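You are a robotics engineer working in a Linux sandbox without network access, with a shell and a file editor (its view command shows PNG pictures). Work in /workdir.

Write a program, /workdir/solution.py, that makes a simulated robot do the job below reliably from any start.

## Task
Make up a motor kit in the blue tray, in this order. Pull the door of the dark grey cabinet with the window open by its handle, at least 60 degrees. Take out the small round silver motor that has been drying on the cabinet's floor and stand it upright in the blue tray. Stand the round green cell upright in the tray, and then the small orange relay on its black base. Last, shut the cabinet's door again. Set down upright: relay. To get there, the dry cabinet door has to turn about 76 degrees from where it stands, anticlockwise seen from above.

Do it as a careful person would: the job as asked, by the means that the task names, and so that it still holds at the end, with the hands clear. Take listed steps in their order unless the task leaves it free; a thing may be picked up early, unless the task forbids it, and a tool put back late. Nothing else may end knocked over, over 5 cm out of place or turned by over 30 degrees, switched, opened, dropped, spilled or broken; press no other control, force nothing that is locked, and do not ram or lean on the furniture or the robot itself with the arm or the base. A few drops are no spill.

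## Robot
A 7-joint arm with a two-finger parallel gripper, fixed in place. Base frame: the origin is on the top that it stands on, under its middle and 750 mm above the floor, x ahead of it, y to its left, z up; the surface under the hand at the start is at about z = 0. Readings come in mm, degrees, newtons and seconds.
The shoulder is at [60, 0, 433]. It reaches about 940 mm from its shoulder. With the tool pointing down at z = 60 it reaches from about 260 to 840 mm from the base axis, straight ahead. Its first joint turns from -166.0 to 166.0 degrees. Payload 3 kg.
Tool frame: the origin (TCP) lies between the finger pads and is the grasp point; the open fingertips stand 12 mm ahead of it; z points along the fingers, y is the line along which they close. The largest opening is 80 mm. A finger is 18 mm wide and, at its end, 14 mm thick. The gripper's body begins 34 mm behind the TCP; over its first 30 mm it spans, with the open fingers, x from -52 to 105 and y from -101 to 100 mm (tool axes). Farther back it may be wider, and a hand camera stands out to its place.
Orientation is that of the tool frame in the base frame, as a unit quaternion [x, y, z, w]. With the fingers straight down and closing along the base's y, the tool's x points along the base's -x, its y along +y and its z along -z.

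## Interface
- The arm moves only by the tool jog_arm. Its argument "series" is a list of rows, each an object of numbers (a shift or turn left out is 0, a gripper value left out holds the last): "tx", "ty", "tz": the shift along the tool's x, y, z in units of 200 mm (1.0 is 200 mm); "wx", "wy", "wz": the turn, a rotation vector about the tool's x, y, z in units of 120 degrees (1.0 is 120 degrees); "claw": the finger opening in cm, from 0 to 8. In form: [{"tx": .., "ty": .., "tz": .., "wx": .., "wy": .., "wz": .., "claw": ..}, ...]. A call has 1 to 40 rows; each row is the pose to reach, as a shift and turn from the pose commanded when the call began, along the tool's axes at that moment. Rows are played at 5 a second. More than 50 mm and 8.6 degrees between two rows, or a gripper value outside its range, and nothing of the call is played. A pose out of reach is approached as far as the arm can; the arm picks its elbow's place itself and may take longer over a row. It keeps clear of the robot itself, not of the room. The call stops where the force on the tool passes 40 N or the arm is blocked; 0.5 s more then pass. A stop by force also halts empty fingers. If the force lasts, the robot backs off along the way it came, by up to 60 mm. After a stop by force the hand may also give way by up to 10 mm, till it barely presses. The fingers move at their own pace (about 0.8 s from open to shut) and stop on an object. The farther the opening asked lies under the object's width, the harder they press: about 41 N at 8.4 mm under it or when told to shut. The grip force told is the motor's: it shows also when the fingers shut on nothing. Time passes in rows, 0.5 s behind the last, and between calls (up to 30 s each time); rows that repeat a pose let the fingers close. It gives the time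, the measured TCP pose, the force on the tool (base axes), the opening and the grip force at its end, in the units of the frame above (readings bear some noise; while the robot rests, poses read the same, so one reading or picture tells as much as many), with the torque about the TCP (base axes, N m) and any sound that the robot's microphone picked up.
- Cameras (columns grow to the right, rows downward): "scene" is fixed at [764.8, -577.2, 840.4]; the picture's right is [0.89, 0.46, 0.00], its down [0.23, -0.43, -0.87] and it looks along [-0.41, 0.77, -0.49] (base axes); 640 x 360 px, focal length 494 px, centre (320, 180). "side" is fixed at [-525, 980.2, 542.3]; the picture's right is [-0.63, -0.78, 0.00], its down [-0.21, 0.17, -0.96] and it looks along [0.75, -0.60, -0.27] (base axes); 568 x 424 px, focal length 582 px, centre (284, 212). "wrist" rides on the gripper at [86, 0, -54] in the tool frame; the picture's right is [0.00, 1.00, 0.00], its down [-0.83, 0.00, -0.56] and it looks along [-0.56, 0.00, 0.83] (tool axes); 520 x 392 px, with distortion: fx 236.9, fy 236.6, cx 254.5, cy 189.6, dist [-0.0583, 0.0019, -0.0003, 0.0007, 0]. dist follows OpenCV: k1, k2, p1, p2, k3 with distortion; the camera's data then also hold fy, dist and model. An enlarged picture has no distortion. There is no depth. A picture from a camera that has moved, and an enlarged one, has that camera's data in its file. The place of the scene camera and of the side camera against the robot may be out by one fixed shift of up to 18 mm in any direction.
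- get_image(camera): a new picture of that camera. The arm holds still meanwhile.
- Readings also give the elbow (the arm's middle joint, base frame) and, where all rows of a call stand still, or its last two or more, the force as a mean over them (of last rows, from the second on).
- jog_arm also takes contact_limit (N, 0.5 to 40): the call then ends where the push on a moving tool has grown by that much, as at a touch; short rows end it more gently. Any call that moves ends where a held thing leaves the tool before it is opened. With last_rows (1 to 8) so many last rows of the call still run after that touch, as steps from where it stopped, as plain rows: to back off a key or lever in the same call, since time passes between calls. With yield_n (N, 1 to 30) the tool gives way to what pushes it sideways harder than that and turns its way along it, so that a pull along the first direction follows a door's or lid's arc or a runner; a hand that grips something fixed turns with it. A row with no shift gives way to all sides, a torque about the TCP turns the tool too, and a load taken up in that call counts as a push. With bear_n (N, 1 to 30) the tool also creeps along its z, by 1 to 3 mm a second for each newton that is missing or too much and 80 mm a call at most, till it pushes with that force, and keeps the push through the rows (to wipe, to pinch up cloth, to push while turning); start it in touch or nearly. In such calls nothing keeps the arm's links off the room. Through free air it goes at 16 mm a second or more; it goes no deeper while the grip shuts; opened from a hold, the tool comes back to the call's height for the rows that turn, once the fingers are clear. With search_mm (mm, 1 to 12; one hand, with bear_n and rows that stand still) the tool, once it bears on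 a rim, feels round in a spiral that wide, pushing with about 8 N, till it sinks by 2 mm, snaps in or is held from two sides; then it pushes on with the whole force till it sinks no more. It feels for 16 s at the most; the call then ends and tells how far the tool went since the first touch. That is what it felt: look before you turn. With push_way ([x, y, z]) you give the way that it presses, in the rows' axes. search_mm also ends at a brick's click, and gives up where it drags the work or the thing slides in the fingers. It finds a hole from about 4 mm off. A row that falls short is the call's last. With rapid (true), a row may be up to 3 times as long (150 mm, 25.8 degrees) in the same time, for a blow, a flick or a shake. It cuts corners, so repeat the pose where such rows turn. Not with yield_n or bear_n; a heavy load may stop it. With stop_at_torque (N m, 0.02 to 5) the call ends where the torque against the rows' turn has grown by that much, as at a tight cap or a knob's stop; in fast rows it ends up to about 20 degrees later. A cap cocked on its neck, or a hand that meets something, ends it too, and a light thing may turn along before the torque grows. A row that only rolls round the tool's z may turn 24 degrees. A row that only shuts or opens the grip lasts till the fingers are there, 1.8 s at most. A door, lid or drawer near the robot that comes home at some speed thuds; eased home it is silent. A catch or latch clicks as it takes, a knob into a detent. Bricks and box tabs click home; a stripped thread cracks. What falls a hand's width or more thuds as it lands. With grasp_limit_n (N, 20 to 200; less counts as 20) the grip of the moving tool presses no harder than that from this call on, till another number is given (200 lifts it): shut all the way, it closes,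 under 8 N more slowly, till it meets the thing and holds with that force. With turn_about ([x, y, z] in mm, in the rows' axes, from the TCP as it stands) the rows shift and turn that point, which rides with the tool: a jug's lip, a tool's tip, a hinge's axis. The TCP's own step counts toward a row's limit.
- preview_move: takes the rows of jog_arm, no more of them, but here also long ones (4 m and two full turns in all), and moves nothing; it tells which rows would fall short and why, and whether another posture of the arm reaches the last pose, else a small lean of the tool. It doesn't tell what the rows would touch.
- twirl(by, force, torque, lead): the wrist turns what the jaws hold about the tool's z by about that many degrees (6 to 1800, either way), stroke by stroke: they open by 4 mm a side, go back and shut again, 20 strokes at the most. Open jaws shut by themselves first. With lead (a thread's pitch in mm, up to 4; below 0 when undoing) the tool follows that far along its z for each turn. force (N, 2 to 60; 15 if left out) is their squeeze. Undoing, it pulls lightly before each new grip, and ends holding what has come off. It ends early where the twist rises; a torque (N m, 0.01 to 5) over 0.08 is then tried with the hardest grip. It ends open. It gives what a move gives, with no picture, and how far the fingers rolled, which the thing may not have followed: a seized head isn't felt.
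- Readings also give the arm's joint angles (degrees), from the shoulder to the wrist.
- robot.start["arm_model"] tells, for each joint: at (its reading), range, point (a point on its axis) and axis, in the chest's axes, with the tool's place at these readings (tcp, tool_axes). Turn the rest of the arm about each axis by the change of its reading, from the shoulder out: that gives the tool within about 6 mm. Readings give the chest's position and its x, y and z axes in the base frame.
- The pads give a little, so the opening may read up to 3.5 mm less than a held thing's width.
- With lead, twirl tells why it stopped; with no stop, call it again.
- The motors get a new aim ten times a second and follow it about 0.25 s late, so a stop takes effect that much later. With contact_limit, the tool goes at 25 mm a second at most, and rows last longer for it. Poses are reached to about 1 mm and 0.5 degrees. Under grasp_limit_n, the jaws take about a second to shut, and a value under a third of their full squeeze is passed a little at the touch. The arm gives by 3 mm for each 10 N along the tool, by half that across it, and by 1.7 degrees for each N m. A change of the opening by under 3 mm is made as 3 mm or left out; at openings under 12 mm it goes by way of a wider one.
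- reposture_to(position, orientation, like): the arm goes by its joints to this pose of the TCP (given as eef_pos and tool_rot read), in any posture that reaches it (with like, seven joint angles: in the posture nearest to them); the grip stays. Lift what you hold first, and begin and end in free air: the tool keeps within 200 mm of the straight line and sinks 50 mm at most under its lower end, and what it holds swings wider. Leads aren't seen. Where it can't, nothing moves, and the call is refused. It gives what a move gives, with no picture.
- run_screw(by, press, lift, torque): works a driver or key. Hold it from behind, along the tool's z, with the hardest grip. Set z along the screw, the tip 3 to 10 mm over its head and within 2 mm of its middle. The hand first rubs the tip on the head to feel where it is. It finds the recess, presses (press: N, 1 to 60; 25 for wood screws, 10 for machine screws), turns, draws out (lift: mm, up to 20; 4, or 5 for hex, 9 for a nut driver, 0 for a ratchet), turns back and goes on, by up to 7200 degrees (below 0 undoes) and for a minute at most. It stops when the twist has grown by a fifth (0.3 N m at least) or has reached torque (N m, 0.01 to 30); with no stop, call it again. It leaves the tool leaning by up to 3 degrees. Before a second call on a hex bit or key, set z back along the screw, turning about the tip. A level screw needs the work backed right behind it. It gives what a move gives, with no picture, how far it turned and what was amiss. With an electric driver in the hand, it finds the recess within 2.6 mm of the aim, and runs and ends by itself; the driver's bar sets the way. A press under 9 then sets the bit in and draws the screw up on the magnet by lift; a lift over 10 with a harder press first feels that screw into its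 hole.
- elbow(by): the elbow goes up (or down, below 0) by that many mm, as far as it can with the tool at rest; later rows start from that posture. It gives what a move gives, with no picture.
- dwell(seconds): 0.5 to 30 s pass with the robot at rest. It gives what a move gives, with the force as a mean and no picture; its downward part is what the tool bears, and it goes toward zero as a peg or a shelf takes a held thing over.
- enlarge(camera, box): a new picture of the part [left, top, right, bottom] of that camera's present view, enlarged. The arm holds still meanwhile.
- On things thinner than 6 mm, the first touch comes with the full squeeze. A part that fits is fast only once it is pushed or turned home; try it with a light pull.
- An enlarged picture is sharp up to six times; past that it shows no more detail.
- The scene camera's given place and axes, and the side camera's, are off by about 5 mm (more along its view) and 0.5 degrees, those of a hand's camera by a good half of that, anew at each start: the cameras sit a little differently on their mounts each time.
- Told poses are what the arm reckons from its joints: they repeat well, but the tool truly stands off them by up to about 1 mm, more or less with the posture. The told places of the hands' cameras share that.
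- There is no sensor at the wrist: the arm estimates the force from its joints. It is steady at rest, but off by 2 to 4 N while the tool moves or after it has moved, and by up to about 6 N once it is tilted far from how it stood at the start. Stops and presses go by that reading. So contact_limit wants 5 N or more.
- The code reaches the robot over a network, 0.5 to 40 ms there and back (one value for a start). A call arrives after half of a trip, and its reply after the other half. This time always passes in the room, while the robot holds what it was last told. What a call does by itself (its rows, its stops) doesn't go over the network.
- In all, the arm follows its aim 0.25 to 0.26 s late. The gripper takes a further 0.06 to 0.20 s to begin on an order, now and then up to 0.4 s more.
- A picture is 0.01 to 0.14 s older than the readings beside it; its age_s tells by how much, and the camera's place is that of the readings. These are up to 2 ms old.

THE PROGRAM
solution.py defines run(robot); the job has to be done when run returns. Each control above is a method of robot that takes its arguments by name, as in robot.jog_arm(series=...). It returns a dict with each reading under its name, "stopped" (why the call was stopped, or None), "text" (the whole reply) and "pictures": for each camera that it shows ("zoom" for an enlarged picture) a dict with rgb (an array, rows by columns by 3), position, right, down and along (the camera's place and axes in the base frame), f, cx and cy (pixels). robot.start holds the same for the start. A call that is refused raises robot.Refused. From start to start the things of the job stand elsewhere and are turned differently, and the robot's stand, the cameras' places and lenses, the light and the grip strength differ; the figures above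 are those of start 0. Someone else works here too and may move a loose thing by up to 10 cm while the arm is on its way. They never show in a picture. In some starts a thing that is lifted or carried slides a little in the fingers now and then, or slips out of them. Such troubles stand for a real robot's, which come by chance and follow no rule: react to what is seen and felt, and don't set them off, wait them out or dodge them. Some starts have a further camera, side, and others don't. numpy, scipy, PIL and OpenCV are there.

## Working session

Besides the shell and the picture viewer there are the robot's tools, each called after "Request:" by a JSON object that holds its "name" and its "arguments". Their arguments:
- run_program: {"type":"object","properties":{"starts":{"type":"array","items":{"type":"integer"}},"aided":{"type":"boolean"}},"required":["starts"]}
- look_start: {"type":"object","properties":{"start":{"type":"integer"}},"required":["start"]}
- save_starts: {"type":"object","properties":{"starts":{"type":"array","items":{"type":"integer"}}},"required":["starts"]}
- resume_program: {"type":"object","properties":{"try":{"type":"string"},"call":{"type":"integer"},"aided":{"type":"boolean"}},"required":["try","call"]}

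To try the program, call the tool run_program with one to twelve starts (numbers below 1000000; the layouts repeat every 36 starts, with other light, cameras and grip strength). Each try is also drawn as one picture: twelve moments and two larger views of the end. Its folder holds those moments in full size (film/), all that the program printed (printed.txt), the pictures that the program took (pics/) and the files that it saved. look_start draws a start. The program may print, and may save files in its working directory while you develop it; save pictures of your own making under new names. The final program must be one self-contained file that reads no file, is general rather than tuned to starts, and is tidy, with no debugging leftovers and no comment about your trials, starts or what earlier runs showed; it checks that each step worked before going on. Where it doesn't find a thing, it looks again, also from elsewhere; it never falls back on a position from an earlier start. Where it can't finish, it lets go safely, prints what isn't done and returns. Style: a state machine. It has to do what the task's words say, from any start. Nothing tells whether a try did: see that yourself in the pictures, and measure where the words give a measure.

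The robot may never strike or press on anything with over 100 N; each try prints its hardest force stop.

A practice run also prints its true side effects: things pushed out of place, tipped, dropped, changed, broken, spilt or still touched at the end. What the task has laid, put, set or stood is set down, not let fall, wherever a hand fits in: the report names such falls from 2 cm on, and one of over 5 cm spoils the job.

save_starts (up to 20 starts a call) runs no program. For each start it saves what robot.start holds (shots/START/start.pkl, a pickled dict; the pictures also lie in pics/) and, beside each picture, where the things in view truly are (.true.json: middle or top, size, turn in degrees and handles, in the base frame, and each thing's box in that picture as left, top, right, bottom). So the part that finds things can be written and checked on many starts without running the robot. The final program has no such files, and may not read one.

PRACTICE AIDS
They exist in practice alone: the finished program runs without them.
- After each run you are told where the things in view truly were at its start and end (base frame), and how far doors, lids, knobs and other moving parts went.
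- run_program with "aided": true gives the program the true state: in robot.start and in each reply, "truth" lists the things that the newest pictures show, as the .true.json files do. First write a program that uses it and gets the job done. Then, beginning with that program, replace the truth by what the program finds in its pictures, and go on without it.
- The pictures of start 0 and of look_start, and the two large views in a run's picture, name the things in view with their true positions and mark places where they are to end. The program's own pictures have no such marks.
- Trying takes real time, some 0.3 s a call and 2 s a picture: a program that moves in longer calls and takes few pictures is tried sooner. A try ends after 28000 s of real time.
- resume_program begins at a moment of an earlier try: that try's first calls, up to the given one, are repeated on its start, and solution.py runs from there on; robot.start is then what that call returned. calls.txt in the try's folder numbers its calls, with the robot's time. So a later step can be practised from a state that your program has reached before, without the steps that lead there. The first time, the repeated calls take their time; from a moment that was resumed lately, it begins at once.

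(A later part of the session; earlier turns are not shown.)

Request:
{"name": "run_program", "arguments": {"starts": [36,45,54,67,38,52,63,64,51,59,60,21], "aided": true}}

```text
start 36: the program ran to its end; ended at 277 s after 121 calls; force stops 0; side effects: none; picture: runs/011_start36/film.png
truly, at the start (base frame, mm): dry cabinet door middle [504.0, 445.0, 250.0], turned to 0.0 degrees (shut 0.0, open 92.0); damp motor middle [502.0, 502.0, 125.0], turned -135.0 degrees; blue board tray top [368.0, 460.0, 3.0], turned -132.0 degrees; cell with a tab middle [345.0, 320.0, 25.0], turned -153.0 degrees; open relay middle [412.0, 278.0, 13.0], turned 63.0 degrees
truly, at the end (base frame, mm): dry cabinet door middle [504.0, 445.0, 250.0], turned to 0.0 degrees (shut 0.0, open 92.0); damp motor middle [368.0, 463.0, 28.0], turned -146.0 degrees; blue board tray top [368.0, 460.0, 3.0], turned -132.0 degrees; cell with a tab middle [331.0, 463.0, 28.0], turned -130.0 degrees; open relay middle [374.0, 425.0, 16.0], turned 119.0 degrees; blue board tray middle [368.0, 460.0, 15.0], turned -132.0 degrees; dry cabinet power switch middle [409.0, 543.0, 45.0], turned to -7.0 degrees (shut -7.0, open 7.0); amplifier board middle [495.0, 269.0, 7.0], turned -135.0 degrees; dry cabinet middle [612.0, 548.0, 200.0], turned -45.0 degrees; salvage board middle [417.0, 191.0, 7.0], turned -135.0 degrees; sleeved cell pack middle [573.0, 205.0, 10.0], turned -135.0 degrees; power resistor middle [342.0, 117.0, 5.0], turned -139.0 degrees; wire spool middle [689.0, 513.0, 307.0], turned -45.0 degrees; washed board middle [488.0, 120.0, 1.0], turned -135.0 degrees
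truly, parts that move: dry cabinet door turns from 0 (shut) to 92 (open) degrees: 0 at the start, 0 to 76.3 on the way, 0 at the end; dry cabinet power switch turns from -7 (shut) to 7 (open) degrees: -7 at the start, -7 to -7 on the way, -7 at the end; hot air station heat knob turns from 0 (shut) to 120 (open) degrees: 0 at the start, 0 to 0 on the way, 0 at the end; test jig clamp lid turns from 0 (shut) to 100 (open) degrees: -0 at the start, -0 to -0 on the way, -0 at the end; power supply power switch turns from -7 (shut) to 7 (open) degrees: -7 at the start, -7 to -7 on the way, -7 at the end; power supply voltage knob turns from 0 (shut) to 180 (open) degrees: 0 at the start, 0 to 0 on the way, 0 at the end; hot air station power switch turns from -7 (shut) to 7 (open) degrees: -7 at the start, -7 to -7 on the way, -7 at the end; soldering station heat knob turns from 0 (shut) to 120 (open) degrees: 0 at the start, 0 to 0 on the way, 0 at the end
The kit stands in the tray and the door is shut.

start 45: the program ran to its end; ended at 564 s after 213 calls; force stops 0; side effects: damp motor tipped; damp motor was dropped, not set down; damp motor was let fall 11 cm into its place; picture: runs/011_start45/film.png
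truly, at the start (base frame, mm): dry cabinet door middle [575.0, 515.0, 250.0], turned to 0.0 degrees (shut 0.0, open 92.0); damp motor middle [573.0, 573.0, 125.0], turned -135.0 degrees; blue board tray top [377.0, 494.0, 3.0], turned -35.0 degrees; cell with a tab middle [329.0, 142.0, 25.0], turned -25.0 degrees; open relay middle [264.0, 245.0, 13.0], turned -6.0 degrees; hot air wand middle [689.0, 53.0, 225.0], turned -135.0 degrees; hot air wand lead middle [658.0, -2.0, 119.0]; test jig clamp lid middle [377.0, 47.0, 55.0], turned to -0.0 degrees (shut 0.0, open 100.0); hot air station heat knob middle [640.0, 105.0, 60.0], turned to 0.0 degrees (shut 0.0, open 120.0); black meter probe middle [411.0, -225.0, 170.0], turned -134.0 degrees; power supply power switch middle [509.0, -33.0, 40.0], turned to -7.0 degrees (shut -7.0, open 7.0); power supply voltage knob middle [458.0, -77.0, 52.0], turned to 0.0 degrees (shut 0.0, open 180.0); test jig middle [382.0, 42.0, 20.0], turned -135.0 degrees; power resistor middle [413.0, 187.0, 5.0], turned -139.0 degrees; power supply middle [527.0, -138.0, 65.0], turned -135.0 degrees; hot air station middle [725.0, 60.0, 100.0], turned -135.0 degrees
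truly, at the end (base frame, mm): dry cabinet door middle [575.0, 515.0, 250.0], turned to 0.0 degrees (shut 0.0, open 92.0); damp motor middle [534.0, 530.0, 14.0], turned 138.0 degrees; blue board tray top [377.0, 495.0, 3.0], turned -35.0 degrees; cell with a tab middle [413.0, 465.0, 28.0], turned -20.0 degrees; open relay middle [357.0, 505.0, 16.0], turned 12.0 degrees; blue board tray middle [377.0, 495.0, 15.0], turned -35.0 degrees; dry cabinet power switch middle [480.0, 614.0, 45.0], turned to -7.0 degrees (shut -7.0, open 7.0); amplifier board middle [566.0, 339.0, 7.0], turned -135.0 degrees; salvage board middle [488.0, 262.0, 7.0], turned -135.0 degrees; dry cabinet middle [682.0, 619.0, 200.0], turned -45.0 degrees; power resistor middle [413.0, 187.0, 5.0], turned -139.0 degrees; wire spool middle [760.0, 583.0, 307.0], turned -45.0 degrees; sleeved cell pack middle [643.0, 276.0, 10.0], turned -135.0 degrees; washed board middle [559.0, 191.0, 1.0], turned -135.0 degrees
truly, parts that move: dry cabinet door turns from 0 (shut) to 92 (open) degrees: 0 at the start, 0 to 84.3 on the way, 0 at the end; test jig clamp lid turns from 0 (shut) to 100 (open) degrees: -0 at the start, -0 to -0 on the way, -0 at the end; hot air station heat knob turns from 0 (shut) to 120 (open) degrees: 0 at the start, 0 to 0 on the way, 0 at the end; power supply power switch turns from -7 (shut) to 7 (open) degrees: -7 at the start, -7 to -7 on the way, -7 at the end; power supply voltage knob turns from 0 (shut) to 180 (open) degrees: 0 at the start, 0 to 0 on the way, 0 at the end; dry cabinet power switch turns from -7 (shut) to 7 (open) degrees: -7 at the start, -7 to -7 on the way, -7 at the end; hot air station power switch turns from -7 (shut) to 7 (open) degrees: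 -7 at the start, -7 to -7 on the way, -7 at the end; soldering station heat knob turns from 0 (shut) to 120 (open) degrees: 0 at the start, 0 to 0 on the way, 0 at the end
pick: what the jaws held has slipped
pick: the motor is out of reach
pick: the motor is out of reach
pick: the motor is out of reach
pick: the motor is out of reach
pick: the motor is out of reach
pick: the motor is out of reach
pick: the motor is out of reach
pick: the motor is out of reach
pick: what the jaws held has slipped
carry: the tray has been moved
carry: the tray has been moved
pick: the relay is no longer where it was
Not done: the motor does not stand in the tray.

start 54: the program ran to its end; ended at 270 s after 119 calls; force stops 0; side effects: none; picture: runs/011_start54/film.png
truly, at the start (base frame, mm): dry cabinet door middle [504.0, 445.0, 250.0], turned to 0.0 degrees (shut 0.0, open 92.0); damp motor middle [502.0, 502.0, 125.0], turned -135.0 degrees; blue board tray top [312.0, 401.0, 3.0], turned -65.0 degrees; cell with a tab middle [411.0, 467.0, 25.0], turned -22.0 degrees; open relay middle [364.0, 223.0, 13.0], turned -26.0 degrees; wire spool middle [689.0, 513.0, 307.0], turned -45.0 degrees; hot air wand middle [619.0, -18.0, 225.0], turned -135.0 degrees; circuit board middle [583.0, 619.0, 285.0], turned -45.0 degrees; amplifier board middle [495.0, 269.0, 7.0], turned -135.0 degrees; salvage board middle [417.0, 191.0, 7.0], turned -135.0 degrees; soldering iron middle [802.0, 164.0, 223.0], turned -135.0 degrees; sleeved cell pack middle [573.0, 205.0, 10.0], turned -135.0 degrees; washed board middle [488.0, 120.0, 1.0], turned -135.0 degrees; hot air station heat knob middle [569.0, 34.0, 60.0], turned to 0.0 degrees (shut 0.0, open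 120.0); blue board tray middle [312.0, 401.0, 15.0], turned -65.0 degrees; power resistor middle [342.0, 117.0, 5.0], turned -139.0 degrees
truly, at the end (base frame, mm): dry cabinet door middle [504.0, 445.0, 250.0], turned to 0.0 degrees (shut 0.0, open 92.0); damp motor middle [308.0, 423.0, 28.0], turned 157.0 degrees; blue board tray top [312.0, 401.0, 3.0], turned -65.0 degrees; cell with a tab middle [348.0, 392.0, 28.0], turned 118.0 degrees; open relay middle [284.0, 387.0, 16.0], turned 41.0 degrees; blue board tray middle [312.0, 401.0, 15.0], turned -65.0 degrees; dry cabinet power switch middle [409.0, 543.0, 45.0], turned to -7.0 degrees (shut -7.0, open 7.0); amplifier board middle [495.0, 269.0, 7.0], turned -135.0 degrees; salvage board middle [417.0, 191.0, 7.0], turned -135.0 degrees; dry cabinet middle [612.0, 548.0, 200.0], turned -45.0 degrees; power resistor middle [342.0, 117.0, 5.0], turned -139.0 degrees; sleeved cell pack middle [573.0, 205.0, 10.0], turned -135.0 degrees; washed board middle [488.0, 120.0, 1.0], turned -135.0 degrees; wire spool middle [689.0, 513.0, 307.0], turned -45.0 degrees
truly, parts that move: dry cabinet door turns from 0 (shut) to 92 (open) degrees: 0 at the start, 0 to 84 on the way, 0 at the end; hot air station heat knob turns from 0 (shut) to 120 (open) degrees: 0 at the start, 0 to 0 on the way, 0 at the end; dry cabinet power switch turns from -7 (shut) to 7 (open) degrees: -7 at the start, -7 to -7 on the way, -7 at the end; test jig clamp lid turns from 0 (shut) to 100 (open) degrees: -0 at the start, -0 to -0 on the way, -0 at the end; hot air station power switch turns from -7 (shut) to 7 (open) degrees: -7 at the start, -7 to -7 on the way, -7 at the end; soldering station heat knob turns from 0 (shut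) to 120 (open) degrees: 0 at the start, 0 to 0 on the way, 0 at the end; soldering station power switch turns from -7 (shut) to 7 (open) degrees: -7 at the start, -7 to -7 on the way, -7 at the end
The kit stands in the tray and the door is shut.

start 67: the program ran to its end; ended at 303 s after 132 calls; force stops 0; side effects: none; picture: runs/011_start67/film.png
truly, at the start (base frame, mm): dry cabinet door middle [445.0, -504.0, 250.0], turned to 0.0 degrees (shut 0.0, open 92.0); damp motor middle [502.0, -502.0, 125.0], turned 135.0 degrees; blue board tray top [356.0, -382.0, 3.0], turned 42.0 degrees; cell with a tab middle [38.0, -247.0, 25.0], turned 19.0 degrees; open relay middle [491.0, -349.0, 13.0], turned 94.0 degrees
truly, at the end (base frame, mm): dry cabinet door middle [445.0, -504.0, 250.0], turned to 0.0 degrees (shut 0.0, open 92.0); damp motor middle [385.0, -352.0, 28.0], turned 25.0 degrees; blue board tray top [357.0, -382.0, 3.0], turned 42.0 degrees; cell with a tab middle [392.0, -387.0, 28.0], turned 87.0 degrees; open relay middle [335.0, -358.0, 16.0], turned 149.0 degrees; blue board tray middle [357.0, -382.0, 15.0], turned 42.0 degrees; dry cabinet power switch middle [543.0, -409.0, 45.0], turned to -7.0 degrees (shut -7.0, open 7.0); amplifier board middle [269.0, -495.0, 7.0], turned 135.0 degrees; salvage board middle [191.0, -417.0, 7.0], turned 135.0 degrees; sleeved cell pack middle [205.0, -573.0, 10.0], turned 135.0 degrees; dry cabinet middle [548.0, -612.0, 200.0], turned -135.0 degrees; power resistor middle [117.0, -343.0, 5.0], turned 131.0 degrees; washed board middle [120.0, -488.0, 1.0], turned 135.0 degrees; soldering station heat knob middle [222.0, -757.0, 60.0], turned to 0.0 degrees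 (shut 0.0, open 120.0); brass wool pot middle [403.0, -785.0, 17.0], turned 135.0 degrees; test jig clamp lid middle [-24.0, -306.0, 55.0], turned to -0.0 degrees (shut 0.0, open 100.0)
truly, parts that move: dry cabinet door turns from 0 (shut) to 92 (open) degrees: 0 at the start, 0 to 76.5 on the way, 0 at the end; dry cabinet power switch turns from -7 (shut) to 7 (open) degrees: -7 at the start, -7 to -7 on the way, -7 at the end; hot air station heat knob turns from 0 (shut) to 120 (open) degrees: 0 at the start, 0 to 0 on the way, 0 at the end; test jig clamp lid turns from 0 (shut) to 100 (open) degrees: -0 at the start, -0 to -0 on the way, -0 at the end; soldering station heat knob turns from 0 (shut) to 120 (open) degrees: 0 at the start, 0 to 0 on the way, 0 at the end; soldering station power switch turns from -7 (shut) to 7 (open) degrees: -7 at the start, -7 to -7 on the way, -7 at the end; power supply power switch turns from -7 (shut) to 7 (open) degrees: -7 at the start, -7 to -7 on the way, -7 at the end; hot air station power switch turns from -7 (shut) to 7 (open) degrees: -7 at the start, -7 to -7 on the way, -7 at the end
The kit stands in the tray and the door is shut.

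start 38: the program ran to its end; ended at 403 s after 174 calls; force stops 0; side effects: tab cell tipped; picture: runs/011_start38/film.png
truly, at the start (base frame, mm): dry cabinet door middle [504.0, 445.0, 250.0], turned to 0.0 degrees (shut 0.0, open 92.0); damp motor middle [502.0, 502.0, 125.0], turned -135.0 degrees; blue board tray top [341.0, 468.0, 3.0], turned -56.0 degrees; cell with a tab middle [241.0, 268.0, 25.0], turned -18.0 degrees; open relay middle [472.0, 362.0, 13.0], turned -159.0 degrees; hot air wand middle [619.0, -18.0, 225.0], turned -135.0 degrees; hot air wand lead middle [587.0, -73.0, 119.0]; hot air station heat knob middle [569.0, 34.0, 60.0], turned to 0.0 degrees (shut 0.0, open 120.0); hot air station middle [654.0, -10.0, 100.0], turned -135.0 degrees; soldering iron middle [802.0, 164.0, 223.0], turned -135.0 degrees; power supply power switch middle [439.0, -103.0, 40.0], turned to -7.0 degrees (shut -7.0, open 7.0); hot air station power switch middle [629.0, 88.0, 40.0], turned to -7.0 degrees (shut -7.0, open 7.0); test jig clamp lid middle [306.0, -23.0, 55.0], turned to -0.0 degrees (shut 0.0, open 100.0); power supply voltage knob middle [388.0, -147.0, 52.0], turned to 0.0 degrees (shut 0.0, open 180.0); washed board middle [488.0, 120.0, 1.0], turned -135.0 degrees; power supply middle [456.0, -209.0, 65.0], turned -135.0 degrees
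truly, at the end (base frame, mm): dry cabinet door middle [504.0, 445.0, 250.0], turned to 0.0 degrees (shut 0.0, open 92.0); damp motor middle [302.0, 468.0, 28.0], turned -176.0 degrees; blue board tray top [341.0, 468.0, 3.0], turned -56.0 degrees; cell with a tab middle [462.0, 401.0, 13.0], turned 20.0 degrees; open relay middle [473.0, 362.0, 13.0], turned -160.0 degrees; blue board tray middle [341.0, 468.0, 15.0], turned -56.0 degrees; dry cabinet power switch middle [409.0, 543.0, 45.0], turned to -7.0 degrees (shut -7.0, open 7.0); amplifier board middle [495.0, 269.0, 7.0], turned -135.0 degrees; dry cabinet middle [612.0, 548.0, 200.0], turned -45.0 degrees; salvage board middle [417.0, 191.0, 7.0], turned -135.0 degrees; circuit board middle [583.0, 619.0, 285.0], turned -45.0 degrees; power resistor middle [342.0, 117.0, 5.0], turned -139.0 degrees; sleeved cell pack middle [573.0, 205.0, 10.0], turned -135.0 degrees; washed board middle [488.0, 120.0, 1.0], turned -135.0 degrees
truly, parts that move: dry cabinet door turns from 0 (shut) to 92 (open) degrees: 0 at the start, 0 to 76 on the way, 0 at the end; hot air station heat knob turns from 0 (shut) to 120 (open) degrees: 0 at the start, 0 to 0 on the way, 0 at the end; power supply power switch turns from -7 (shut) to 7 (open) degrees: -7 at the start, -7 to -7 on the way, -7 at the end; hot air station power switch turns from -7 (shut) to 7 (open) degrees: -7 at the start, -7 to -7 on the way, -7 at the end; test jig clamp lid turns from 0 (shut) to 100 (open) degrees: -0 at the start, -0 to -0 on the way, -0 at the end; power supply voltage knob turns from 0 (shut) to 180 (open) degrees: 0 at the start, 0 to 0 on the way, 0 at the end; dry cabinet power switch turns from -7 (shut) to 7 (open) degrees: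 -7 at the start, -7 to -7 on the way, -7 at the end; soldering station heat knob turns from 0 (shut) to 120 (open) degrees: 0 at the start, 0 to 0 on the way, 0 at the end
pick: the hand was stopped (stopped in row 3: the force on the tool changed by as much as was asked; the commanded pose now lies on the row's line, as far along as the tool got)
pick: the hand was stopped (stopped in row 3: the force on the tool changed by as much as was asked; the commanded pose now lies on the row's line, as far along as the tool got)
pick: the hand was stopped (stopped in row 3: the force on the tool changed by as much as was asked; the commanded pose now lies on the row's line, as far along as the tool got)
pick: the hand was stopped (stopped in row 3: the force on the tool changed by as much as was asked; the commanded pose now lies on the row's line, as far along as the tool got)
pick: the hand was stopped (stopped in row 3: the force on the tool changed by as much as was asked; the commanded pose now lies on the row's line, as far along as the tool got)
pick: the hand was stopped (stopped in row 3: the force on the tool changed by as much as was asked; the commanded pose now lies on the row's line, as far along as the tool got)
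pick: the hand was stopped (stopped in row 6: the force on the tool changed by as much as was asked; the commanded pose now lies on the row's line, as far along as the tool got)
pick: the hand was stopped (stopped in row 6: the force on the tool changed by as much as was asked; the commanded pose now lies on the row's line, as far along as the tool got)
pick: the hand was stopped (stopped in row 6: the force on the tool changed by as much as was asked; the commanded pose now lies on the row's line, as far along as the tool got)
Not done: the relay does not stand in the tray.

start 52: the program ran to its end; ended at 308 s after 147 calls; force stops 0; side effects: none; picture: runs/011_start52/film.png
truly, at the start (base frame, mm): dry cabinet door middle [515.0, -575.0, 250.0], turned to 0.0 degrees (shut 0.0, open 92.0); damp motor middle [573.0, -573.0, 125.0], turned 135.0 degrees; blue board tray top [520.0, -429.0, 3.0], turned -172.0 degrees; cell with a tab middle [107.0, -497.0, 25.0], turned 155.0 degrees; open relay middle [245.0, -207.0, 13.0], turned 42.0 degrees; hot air wand middle [53.0, -689.0, 225.0], turned 135.0 degrees; hot air wand lead middle [-2.0, -658.0, 119.0]; black meter probe middle [-225.0, -411.0, 170.0], turned 136.0 degrees; power supply middle [-138.0, -527.0, 65.0], turned 135.0 degrees; hot air station plug middle [-97.0, -797.0, 125.0], turned 135.0 degrees; power supply power switch middle [-33.0, -509.0, 40.0], turned to -7.0 degrees (shut -7.0, open 7.0); power supply voltage knob middle [-77.0, -458.0, 52.0], turned to 0.0 degrees (shut 0.0, open 180.0); hot air station heat knob middle [105.0, -640.0, 60.0], turned to 0.0 degrees (shut 0.0, open 120.0); black probe lead middle [-293.0, -424.0, 163.0]; hot air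 station middle [60.0, -725.0, 100.0], turned 135.0 degrees; power supply plug middle [-295.0, -599.0, 125.0], turned 135.0 degrees
truly, at the end (base frame, mm): dry cabinet door middle [515.0, -575.0, 250.0], turned to 0.0 degrees (shut 0.0, open 92.0); damp motor middle [544.0, -428.0, 28.0], turned 98.0 degrees; blue board tray top [521.0, -429.0, 3.0], turned -172.0 degrees; cell with a tab middle [518.0, -400.0, 28.0], turned 175.0 degrees; open relay middle [475.0, -435.0, 16.0], turned 7.0 degrees; blue board tray middle [521.0, -429.0, 15.0], turned -172.0 degrees; dry cabinet power switch middle [614.0, -480.0, 45.0], turned to -7.0 degrees (shut -7.0, open 7.0); amplifier board middle [339.0, -566.0, 7.0], turned 135.0 degrees; dry cabinet middle [619.0, -682.0, 200.0], turned -135.0 degrees; salvage board middle [262.0, -488.0, 7.0], turned 135.0 degrees; power resistor middle [187.0, -413.0, 5.0], turned 131.0 degrees; sleeved cell pack middle [276.0, -643.0, 10.0], turned 135.0 degrees; wire spool middle [583.0, -760.0, 307.0], turned -135.0 degrees; washed board middle [191.0, -559.0, 1.0], turned 135.0 degrees
truly, parts that move: dry cabinet door turns from 0 (shut) to 92 (open) degrees: 0 at the start, 0 to 76.6 on the way, 0 at the end; power supply power switch turns from -7 (shut) to 7 (open) degrees: -7 at the start, -7 to -7 on the way, -7 at the end; power supply voltage knob turns from 0 (shut) to 180 (open) degrees: 0 at the start, 0 to 0 on the way, 0 at the end; hot air station heat knob turns from 0 (shut) to 120 (open) degrees: 0 at the start, 0 to 0 on the way, 0 at the end; dry cabinet power switch turns from -7 (shut) to 7 (open) degrees: -7 at the start, -7 to -7 on the way, -7 at the end; test jig clamp lid turns from 0 (shut) to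 100 (open) degrees: -0 at the start, -0 to -0 on the way, -0 at the end; hot air station power switch turns from -7 (shut) to 7 (open) degrees: -7 at the start, -7 to -7 on the way, -7 at the end; soldering station heat knob turns from 0 (shut) to 120 (open) degrees: 0 at the start, 0 to 0 on the way, 0 at the end
carry: the tray has been moved
carry: the tray has been moved
The kit stands in the tray and the door is shut.

start 63: the program ran to its end; ended at 305 s after 132 calls; force stops 0; side effects: none; picture: runs/011_start63/film.png
truly, at the start (base frame, mm): dry cabinet door middle [621.0, -42.0, 250.0], turned to 0.0 degrees (shut 0.0, open 92.0); damp motor middle [660.0, 0.0, 125.0], turned 180.0 degrees; blue board tray top [484.0, 63.0, 3.0], turned -5.0 degrees; cell with a tab middle [331.0, -33.0, 25.0], turned -168.0 degrees; open relay middle [348.0, 120.0, 13.0], turned 22.0 degrees
truly, at the end (base frame, mm): dry cabinet door middle [621.0, -42.0, 250.0], turned to 0.0 degrees (shut 0.0, open 92.0); damp motor middle [509.0, 63.0, 28.0], turned 94.0 degrees; blue board tray top [484.0, 63.0, 3.0], turned -5.0 degrees; cell with a tab middle [463.0, 95.0, 28.0], turned 172.0 degrees; open relay middle [459.0, 36.0, 16.0], turned -109.0 degrees; blue board tray middle [484.0, 63.0, 15.0], turned -5.0 degrees; dry cabinet power switch middle [623.0, 95.0, 45.0], turned to -7.0 degrees (shut -7.0, open 7.0); amplifier board middle [490.0, -160.0, 7.0], turned 180.0 degrees; circuit board middle [800.0, 25.0, 285.0], turned -90.0 degrees; dry cabinet middle [770.0, -45.0, 200.0], turned -90.0 degrees; salvage board middle [380.0, -160.0, 7.0], turned 180.0 degrees; wire spool middle [800.0, -125.0, 307.0], turned -90.0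 degrees; power resistor middle [275.0, -160.0, 5.0], turned 176.0 degrees; sleeved cell pack middle [500.0, -260.0, 10.0], turned 180.0 degrees; washed board middle [380.0, -260.0, 1.0], turned 180.0 degrees
truly, parts that move: dry cabinet door turns from 0 (shut) to 92 (open) degrees: 0 at the start, 0 to 76 on the way, 0 at the end; hot air station heat knob turns from 0 (shut) to 120 (open) degrees: 0 at the start, 0 to 0 on the way, 0 at the end; hot air station power switch turns from -7 (shut) to 7 (open) degrees: -7 at the start, -7 to -7 on the way, -7 at the end; dry cabinet power switch turns from -7 (shut) to 7 (open) degrees: -7 at the start, -7 to -7 on the way, -7 at the end; test jig clamp lid turns from 0 (shut) to 100 (open) degrees: -0 at the start, -0 to -0 on the way, -0 at the end; power supply power switch turns from -7 (shut) to 7 (open) degrees: -7 at the start, -7 to -7 on the way, -7 at the end; soldering station heat knob turns from 0 (shut) to 120 (open) degrees: 0 at the start, 0 to 0 on the way, 0 at the end; soldering station power switch turns from -7 (shut) to 7 (open) degrees: -7 at the start, -7 to -7 on the way, -7 at the end
find door: the door does not show clearly
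find door: the door does not show clearly
pick: the arm did not get along its way (it took another posture)
The kit stands in the tray and the door is shut.

start 64: the program ran to its end; ended at 491 s after 206 calls; force stops 0; side effects: tab cell tipped; picture: runs/011_start64/film.png
truly, at the start (base frame, mm): dry cabinet door middle [539.0, 480.0, 250.0], turned to 0.0 degrees (shut 0.0, open 92.0); damp motor middle [537.0, 538.0, 125.0], turned -135.0 degrees; blue board tray top [430.0, 482.0, 3.0], turned -52.0 degrees; cell with a tab middle [242.0, 126.0, 25.0], turned 130.0 degrees; open relay middle [368.0, 273.0, 13.0], turned -98.0 degrees
truly, at the end (base frame, mm): dry cabinet door middle [539.0, 480.0, 250.0], turned to 0.0 degrees (shut 0.0, open 92.0); damp motor middle [447.0, 468.0, 28.0], turned -172.0 degrees; blue board tray top [430.0, 482.0, 3.0], turned -52.0 degrees; cell with a tab middle [360.0, 178.0, 13.0], turned 72.0 degrees; open relay middle [394.0, 483.0, 16.0], turned -158.0 degrees; blue board tray middle [430.0, 482.0, 15.0], turned -52.0 degrees; dry cabinet power switch middle [444.0, 579.0, 45.0], turned to -7.0 degrees (shut -7.0, open 7.0); amplifier board middle [530.0, 304.0, 7.0], turned -135.0 degrees; dry cabinet middle [647.0, 583.0, 200.0], turned -45.0 degrees; salvage board middle [453.0, 226.0, 7.0], turned -135.0 degrees; circuit board middle [619.0, 654.0, 285.0], turned -45.0 degrees; sleeved cell pack middle [608.0, 241.0, 10.0], turned -135.0 degrees; wire spool middle [725.0, 548.0, 307.0], turned -45.0 degrees; power resistor middle [394.0, 144.0, 5.0], turned -131.0 degrees; washed board middle [523.0, 156.0, 1.0], turned -135.0 degrees; brass wool pot middle [820.0, 439.0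, 17.0], turned -135.0 degrees
truly, parts that move: dry cabinet door turns from 0 (shut) to 92 (open) degrees: 0 at the start, 0 to 84.5 on the way, 0 at the end; dry cabinet power switch turns from -7 (shut) to 7 (open) degrees: -7 at the start, -7 to -7 on the way, -7 at the end; hot air station heat knob turns from 0 (shut) to 120 (open) degrees: 0 at the start, 0 to 0 on the way, 0 at the end; test jig clamp lid turns from 0 (shut) to 100 (open) degrees: -0 at the start, -0 to -0 on the way, -0 at the end; soldering station power switch turns from -7 (shut) to 7 (open) degrees: -7 at the start, -7 to -7 on the way, -7 at the end; power supply voltage knob turns from 0 (shut) to 180 (open) degrees: 0 at the start, 0 to 0 on the way, 0 at the end; power supply power switch turns from -7 (shut) to 7 (open) degrees: -7 at the start, -7 to -7 on the way, -7 at the end; hot air station power switch turns from -7 (shut) to 7 (open) degrees: -7 at the start, -7 to -7 on the way, -7 at the end
pick: the cell is no longer where it was
pick: what the jaws held has slipped
pick: the cell is out of reach
pick: the cell is out of reach
pick: the cell is out of reach
pick: the cell is out of reach
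pick: the cell is out of reach
pick: the cell is out of reach
pick: the cell is out of reach
pick: what the jaws held has slipped
set down: what the jaws held has slipped
Not done: the cell does not stand in the tray.

start 51: the program ran to its end; ended at 313 s after 131 calls; force stops 0; side effects: none; picture: runs/011_start51/film.png
truly, at the start (base frame, mm): dry cabinet door middle [445.0, -504.0, 250.0], turned to 0.0 degrees (shut 0.0, open 92.0); damp motor middle [502.0, -502.0, 125.0], turned 135.0 degrees; blue board tray top [291.0, -172.0, 3.0], turned 33.0 degrees; cell with a tab middle [92.0, -274.0, 25.0], turned -13.0 degrees; open relay middle [103.0, -192.0, 13.0], turned 64.0 degrees
truly, at the end (base frame, mm): dry cabinet door middle [445.0, -504.0, 250.0], turned to 0.0 degrees (shut 0.0, open 92.0); damp motor middle [323.0, -182.0, 28.0], turned -83.0 degrees; blue board tray top [291.0, -172.0, 3.0], turned 33.0 degrees; cell with a tab middle [293.0, -132.0, 28.0], turned 76.0 degrees; open relay middle [268.0, -187.0, 16.0], turned 49.0 degrees; blue board tray middle [291.0, -172.0, 15.0], turned 33.0 degrees; power resistor middle [117.0, -343.0, 5.0], turned 131.0 degrees; salvage board middle [191.0, -417.0, 7.0], turned 135.0 degrees; dry cabinet power switch middle [543.0, -409.0, 45.0], turned to -7.0 degrees (shut -7.0, open 7.0); amplifier board middle [269.0, -495.0, 7.0], turned 135.0 degrees; test jig clamp lid middle [-24.0, -306.0, 55.0], turned to -0.0 degrees (shut 0.0, open 100.0); test jig middle [-28.0, -311.0, 20.0], turned 135.0 degrees; washed board middle [120.0, -488.0, 1.0], turned 135.0 degrees; sleeved cell pack middle [205.0, -573.0, 10.0], turned 135.0 degrees
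truly, parts that move: dry cabinet door turns from 0 (shut) to 92 (open) degrees: 0 at the start, 0 to 88 on the way, 0 at the end; dry cabinet power switch turns from -7 (shut) to 7 (open) degrees: -7 at the start, -7 to -7 on the way, -7 at the end; hot air station heat knob turns from 0 (shut) to 120 (open) degrees: 0 at the start, 0 to 0 on the way, 0 at the end; test jig clamp lid turns from 0 (shut) to 100 (open) degrees: -0 at the start, -0 to -0 on the way, -0 at the end; power supply power switch turns from -7 (shut) to 7 (open) degrees: -7 at the start, -7 to -7 on the way, -7 at the end; hot air station power switch turns from -7 (shut) to 7 (open) degrees: -7 at the start, -7 to -7 on the way, -7 at the end; soldering station heat knob turns from 0 (shut) to 120 (open) degrees: 0 at the start, 0 to 0 on the way, 0 at the end; soldering station power switch turns from -7 (shut) to 7 (open) degrees: -7 at the start, -7 to -7 on the way, -7 at the end
The kit stands in the tray and the door is shut.

start 59: the program ran to its end; ended at 294 s after 140 calls; force stops 0; side effects: none; picture: runs/011_start59/film.png
truly, at the start (base frame, mm): dry cabinet door middle [504.0, 445.0, 250.0], turned to 0.0 degrees (shut 0.0, open 92.0); damp motor middle [502.0, 502.0, 125.0], turned -135.0 degrees; blue board tray top [384.0, 371.0, 3.0], turned 49.0 degrees; cell with a tab middle [395.0, 84.0, 25.0], turned 171.0 degrees; open relay middle [165.0, 269.0, 13.0], turned -103.0 degrees; hot air wand middle [619.0, -18.0, 225.0], turned -135.0 degrees; soldering iron middle [802.0, 164.0, 223.0], turned -135.0 degrees; hot air station heat knob middle [569.0, 34.0, 60.0], turned to 0.0 degrees (shut 0.0, open 120.0); hot air wand lead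 middle [587.0, -73.0, 119.0]; wire spool middle [689.0, 513.0, 307.0], turned -45.0 degrees
truly, at the end (base frame, mm): dry cabinet door middle [504.0, 445.0, 250.0], turned to 0.0 degrees (shut 0.0, open 92.0); damp motor middle [402.0, 390.0, 28.0], turned 154.0 degrees; blue board tray top [384.0, 371.0, 3.0], turned 49.0 degrees; cell with a tab middle [363.0, 390.0, 28.0], turned 64.0 degrees; open relay middle [357.0, 338.0, 16.0], turned -115.0 degrees; blue board tray middle [384.0, 371.0, 15.0], turned 49.0 degrees; dry cabinet power switch middle [409.0, 543.0, 45.0], turned to -7.0 degrees (shut -7.0, open 7.0); amplifier board middle [495.0, 269.0, 7.0], turned -135.0 degrees; salvage board middle [417.0, 191.0, 7.0], turned -135.0 degrees; dry cabinet middle [612.0, 548.0, 200.0], turned -45.0 degrees; sleeved cell pack middle [573.0, 205.0, 10.0], turned -135.0 degrees; power resistor middle [342.0, 117.0, 5.0], turned -139.0 degrees; washed board middle [488.0, 120.0, 1.0], turned -135.0 degrees; wire spool middle [689.0, 513.0, 307.0], turned -45.0 degrees; hot air station power switch middle [629.0, 88.0, 40.0], turned to -7.0 degrees (shut -7.0, open 7.0); hot air station heat knob middle [569.0, 34.0, 60.0], turned to 0.0 degrees (shut 0.0, open 120.0)
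truly, parts that move: dry cabinet door turns from 0 (shut) to 92 (open) degrees: 0 at the start, 0 to 68.2 on the way, 0 at the end; hot air station heat knob turns from 0 (shut) to 120 (open) degrees: 0 at the start, 0 to 0 on the way, 0 at the end; hot air station power switch turns from -7 (shut) to 7 (open) degrees: -7 at the start, -7 to -7 on the way, -7 at the end; dry cabinet power switch turns from -7 (shut) to 7 (open) degrees: -7 at the start, -7 to -7 on the way, -7 at the end; test jig clamp lid turns from 0 (shut) to 100 (open) degrees: -0 at the start, -0 to -0 on the way, -0 at the end; power supply power switch turns from -7 (shut) to 7 (open) degrees: -7 at the start, -7 to -7 on the way, -7 at the end; soldering station heat knob turns from 0 (shut) to 120 (open) degrees: 0 at the start, 0 to 0 on the way, 0 at the end; soldering station power switch turns from -7 (shut) to 7 (open) degrees: -7 at the start, -7 to -7 on the way, -7 at the end
The kit stands in the tray and the door is shut.

start 60: the program ran to its end; ended at 300 s after 129 calls; force stops 0; side effects: none; picture: runs/011_start60/film.png
truly, at the start (base frame, mm): dry cabinet door middle [671.0, -42.0, 250.0], turned to 0.0 degrees (shut 0.0, open 92.0); damp motor middle [710.0, 0.0, 125.0], turned 180.0 degrees; blue board tray top [467.0, 67.0, 3.0], turned -65.0 degrees; cell with a tab middle [209.0, -135.0, 25.0], turned -127.0 degrees; open relay middle [311.0, -31.0, 13.0], turned 47.0 degrees
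truly, at the end (base frame, mm): dry cabinet door middle [671.0, -42.0, 250.0], turned to 0.0 degrees (shut 0.0, open 92.0); damp motor middle [444.0, 105.0, 28.0], turned 95.0 degrees; blue board tray top [467.0, 67.0, 3.0], turned -65.0 degrees; cell with a tab middle [495.0, 80.0, 28.0], turned -126.0 degrees; open relay middle [450.0, 34.0, 16.0], turned 41.0 degrees; blue board tray middle [467.0, 67.0, 15.0], turned -65.0 degrees; dry cabinet power switch middle [673.0, 95.0, 45.0], turned to -7.0 degrees (shut -7.0, open 7.0); amplifier board middle [540.0, -160.0, 7.0], turned 180.0 degrees; salvage board middle [430.0, -160.0, 7.0], turned 180.0 degrees; power resistor middle [325.0, -160.0, 5.0], turned 176.0 degrees; dry cabinet middle [820.0, -45.0, 200.0], turned -90.0 degrees; sleeved cell pack middle [550.0, -260.0, 10.0], turned 180.0 degrees; washed board middle [430.0, -260.0, 1.0], turned 180.0 degrees; circuit board middle [850.0, 25.0, 285.0], turned -90.0 degrees; test jig clamp lid middle [200.0, -233.0, 55.0], turned to -0.0 degrees (shut 0.0, open 100.0); wire spool middle [850.0, -125.0, 307.0], turned -90.0 degrees
truly, parts that move: dry cabinet door turns from 0 (shut) to 92 (open) degrees: 0 at the start, 0 to 88.1 on the way, 0 at the end; dry cabinet power switch turns from -7 (shut) to 7 (open) degrees: -7 at the start, -7 to -7 on the way, -7 at the end; hot air station heat knob turns from 0 (shut) to 120 (open) degrees: 0 at the start, 0 to 0 on the way, 0 at the end; test jig clamp lid turns from 0 (shut) to 100 (open) degrees: -0 at the start, -0 to -0 on the way, -0 at the end; hot air station power switch turns from -7 (shut) to 7 (open) degrees: -7 at the start, -7 to -7 on the way, -7 at the end; soldering station heat knob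 turns from 0 (shut) to 120 (open) degrees: 0 at the start, 0 to 0 on the way, 0 at the end; soldering station power switch turns from -7 (shut) to 7 (open) degrees: -7 at the start, -7 to -7 on the way, -7 at the end; power supply voltage knob turns from 0 (shut) to 180 (open) degrees: 0 at the start, 0 to 0 on the way, 0 at the end
The kit stands in the tray and the door is shut.

start 21: the program ran to its end; ended at 1072 s after 521 calls; force stops 0; side effects: damp motor tipped; damp motor was dropped, not set down; damp motor was let fall 11 cm into its place; picture: runs/011_start21/film.png
truly, at the start (base frame, mm): dry cabinet door middle [671.0, -42.0, 250.0], turned to 0.0 degrees (shut 0.0, open 92.0); damp motor middle [710.0, 0.0, 125.0], turned -180.0 degrees; blue board tray top [585.0, -17.0, 3.0], turned -105.0 degrees; cell with a tab middle [353.0, 85.0, 25.0], turned 128.0 degrees; open relay middle [289.0, 56.0, 13.0], turned -45.0 degrees; hot air wand middle [425.0, -450.0, 225.0], turned -180.0 degrees; hot air wand lead middle [364.0, -467.0, 119.0]; hot air station heat knob middle [427.0, -378.0, 60.0], turned to 0.0 degrees (shut 0.0, open 120.0); soldering iron middle [683.0, -452.0, 223.0], turned -180.0 degrees; hot air station middle [455.0, -470.0, 100.0], turned -180.0 degrees; hot air station power switch middle [507.0, -383.0, 40.0], turned to -7.0 degrees (shut -7.0, open 7.0); power supply power switch middle [237.0, -383.0, 40.0], turned to -7.0 degrees (shut -7.0, open 7.0); test jig clamp lid middle [200.0, -233.0, 55.0], turned to -0.0 degrees (shut 0.0, open 100.0); soldering iron lead middle [626.0, -467.0, 118.0]; washed board middle [430.0, -260.0, 1.0], turned 180.0 degrees; hot air station plug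 middle [395.0, -632.0, 125.0], turned -180.0 degrees
truly, at the end (base frame, mm): dry cabinet door middle [671.0, -42.0, 250.0], turned to 0.0 degrees (shut 0.0, open 92.0); damp motor middle [554.0, 31.0, 16.0], turned -4.0 degrees; blue board tray top [582.0, -13.0, 3.0], turned -104.0 degrees; cell with a tab middle [610.0, -46.0, 28.0], turned 134.0 degrees; open relay middle [446.0, 42.0, 13.0], turned 9.0 degrees; blue board tray middle [582.0, -13.0, 15.0], turned -104.0 degrees; dry cabinet power switch middle [673.0, 95.0, 45.0], turned to -7.0 degrees (shut -7.0, open 7.0); amplifier board middle [540.0, -160.0, 7.0], turned 180.0 degrees; salvage board middle [430.0, -160.0, 7.0], turned 180.0 degrees; dry cabinet middle [820.0, -45.0, 200.0], turned -90.0 degrees; sleeved cell pack middle [550.0, -260.0, 10.0], turned 180.0 degrees; circuit board middle [850.0, 25.0, 285.0], turned -90.0 degrees; power resistor middle [325.0, -160.0, 5.0], turned 176.0 degrees; washed board middle [430.0, -260.0, 1.0], turned 180.0 degrees; wire spool middle [850.0, -125.0, 307.0], turned -90.0 degrees; hot air station power switch middle [507.0, -383.0, 40.0], turned to -7.0 degrees (shut -7.0, open 7.0)
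truly, parts that move: dry cabinet door turns from 0 (shut) to 92 (open) degrees: 0 at the start, 0 to 76.2 on the way, 0 at the end; hot air station heat knob turns from 0 (shut) to 120 (open) degrees: 0 at the start, 0 to 0 on the way, 0 at the end; hot air station power switch turns from -7 (shut) to 7 (open) degrees: -7 at the start, -7 to -7 on the way, -7 at the end; power supply power switch turns from -7 (shut) to 7 (open) degrees: -7 at the start, -7 to -7 on the way, -7 at the end; test jig clamp lid turns from 0 (shut) to 100 (open) degrees: -0 at the start, -0 to -0 on the way, -0 at the end; dry cabinet power switch turns from -7 (shut) to 7 (open) degrees: -7 at the start, -7 to -7 on the way, -7 at the end; soldering station heat knob turns from 0 (shut) to 120 (open) degrees: 0 at the start, 0 to 0 on the way, 0 at the end; soldering station power switch turns from -7 (shut) to 7 (open) degrees: -7 at the start, -7 to -7 on the way, -7 at the end
pick: what the jaws held has slipped
locate: the motor is not in sight
locate: the motor is not in sight
locate: there is no free way for the arm
locate: there is no free way for the arm
locate: there is no free way for the arm
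locate: there is no free way for the arm
set down: something is in the relay's way down
set down: something is in the relay's way down
set down: something is in the relay's way down
set down: something is in the relay's way down
set down: something is in the relay's way down
carry: what the jaws held has slipped
carry: what the jaws held has slipped
Not done: the motor does not stand in the tray; the relay does not stand in the tray.
```

```bash
cd /workdir
cat > dev/lg.sh <<'E'
# lg.sh run_dir_suffix  [pattern to start from] [lines]
f=/workdir/runs/$1/log.txt
grep -v '^[0-9]* repo' $f | sed -E 's/\[ *-?[0-9]+\. +-?[0-9]+\. +-?[0-9]+\. +-?[0-9]+\. +-?[0-9]+\. +-?[0-9]+\. +-?[0-9]+\.\]//; s/ +/ /g; s/\.0([],])/\1/g; s/the force on the tool changed.*/FORCE/; s/ jog_//; s/truth (damp |open )?//; s/ with a tab//' | sed -n "/${2:-STATE}/,\$p" | head -${3:-1000} | cut -c1-150
E
sh dev/lg.sh 011_start45 "STATE pick motor" 26; echo ...; sh dev/lg.sh 011_start45 "STATE pick cell" 75 | grep -v '^[0-9]* [0-9]'
```

```text
STATE pick motor 
31 90.9 [566.9 524.2 253.9] F [-2.6, -0.4, 0.2] w 50.6 0.0 
33 PIC 5
 fit_part motor 0.51 [571.6 571. 100. ] 0.0
34 98.1 [570.3 571.1 128.8] F [-2.8, 1, 2.6] w 50.6 0.1 
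35 99.4 [570.1 571.2 128.7] F [-2.7, 0, 2.4] w 26.8 39.9 
 motor [572, 574, 125] yaw -135.0 tilt 0 [100, 149]
36 101.8 [531.2 528.5 137.4] F [-3.2, 0, 1] w 0.0 29.7 stopped in row 10: the held thing left the tool; the commanded pose is 
 motor [534, 530, 14] yaw 138.0 tilt 90 [-1, 29]
SETBACK what the jaws held has slipped
STATE recover motor (1, 29, 30, 'into_tray')
37 104.9 [511.7 505.8 189. ] F [-1.4, 0.4, 1.8] w 0.0 30.4 
STATE locate motor 
39 PIC 6
 find_part motor 0.52 [549.1 549.1 13.4] 229.0 LYING; 0.33 [524.4 416.5 13.4] 325.5 LYING; 0.32 [482.1 483.8 13.4] 40.0 LYING
41 PIC 7
 find_part motor 0.49 [549.1 548.9 13.4] 229.5 LYING; 0.30 [522.4 560.5 13.4] 267.0 LYING; 0.29 [487.2 547.3 13.4] 315.0 LYING
STATE pick motor 
STATE open_door motor 
42 123.8 [504.9 498.4 157.4] F [-0.3, -0.2, 1.6] w 32.0 0.1 
47 135.1 [438.4 181.5 290.4] F [-1.4, 1, 1.8] w 32.0 0.2 
48 136.3 [437.7 180.5 290.4] F [-5.4, -1.6, 2.5] w 9.9 40.5 
49 138.1 [441.7 175.3 290.4] F [-5.5, -1.4, 2.8] w 9.9 40.1 
50 139.8 [446.2 169.9 290.4] F [-3.6, -1, 1.7] w 9.9 39.8 
51 141.5 [450.3 164.9 290.5] F [-2.5, -1, 2.6] w 9.9 40.1 
52 143.2 [455.2 159.8 290.5] F [-2.9, 0.3, 2.4] w 9.9 40.1 
...
STATE pick cell 
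116 PIC 28
 fit_part cell 0.69 [329.3 142.8 0. ] 0.0
 cell [330, 143, 25] yaw -25.0 tilt 0 [0, 50]
 cell [327, 146, 73] yaw -25.0 tilt 0 [48, 98]
STATE carry cell (1, 31, 10, 'into_tray')
 cell [412, 465, 70] yaw -21.0 tilt 0 [45, 95]
121 PIC 29
 find_tray 0.37 [376.7 494.8 0. ] 144.3
STATE set_down cell (1, 31, 10, 'into_tray')
 cell [413, 465, 28] yaw -20.0 tilt 0 [3, 53]
 cell [413, 465, 31] yaw -20.0 tilt 0 [6, 56]
 cell [413, 465, 28] yaw -20.0 tilt 0 [3, 53]
STATE check_kit cell 
129 PIC 30
 find_tray 0.75 [377.3 494.6 0. ] 145.0
 find_part cell 0.59 [413.1 464.9 3. ] 0.0; 0.27 [389.7 453.9 16. ] 21.5 LYING; 0.27 [433.1 476.9 16. ] 232.0 LYING
STATE locate relay 
132 PIC 31
 find_part relay 0.60 [263.1 245.9 0. ] -5.5; 0.55 [262.8 245.7 0. ] 176.0; 0.25 [259.4 250.4 0. ] 88.0
STATE pick relay 
135 PIC 32
 fit_part relay 0.72 [263.9 245.5 0. ] -5.5
 relay [264, 246, 13] yaw -6.0 tilt 0 [0, 26]
 relay [265, 246, 13] yaw -6.0 tilt 0 [0, 26]
SETBACK what the jaws held has slipped
STATE recover relay (1, 19.5, 0, 'into_tray')
STATE locate relay 
141 PIC 33
 find_part relay 0.60 [264.1 246.5 0. ] -5.5; 0.55 [264.1 246.7 0. ] 176.0; 0.33 [382.1 113.2 11.7] 309.5 LYING
STATE pick relay 
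144 PIC 34
 fit_part relay 0.74 [264.4 246.2 0. ] -5.5
 relay [264, 247, 60] yaw -5.0 tilt 1 [47, 73]
STATE carry relay (1, 19.5, 0, 'into_tray')
 relay [358, 508, 59] yaw -5.0 tilt 0 [46, 72]
149 PIC 35
 find_tray 0.37 [375.5 516.1 0. ] 54.2
SETBACK the tray has been moved
STATE recover relay (1, 19.5, 0, 'into_tray')
STATE carry relay (1, 19.5, 0, 'into_tray')
 relay [362, 499, 58] yaw 9.0 tilt 1 [45, 72]
151 PIC 36
 find_tray 0.36 [376. 491.6 0. ] 147.3
SETBACK the tray has been moved
STATE recover relay (1, 19.5, 0, 'into_tray')
STATE carry relay (1, 19.5, 0, 'stood_on_bench')
 relay [235, 328, 54] yaw 13.0 tilt 0 [41, 67]
STATE set_down relay (1, 19.5, 0, 'stood_on_bench')
 relay [235, 329, 13] yaw 13.0 tilt 0 [0, 26]
 relay [235, 328, 16] yaw 13.0 tilt 0 [3, 29]
```

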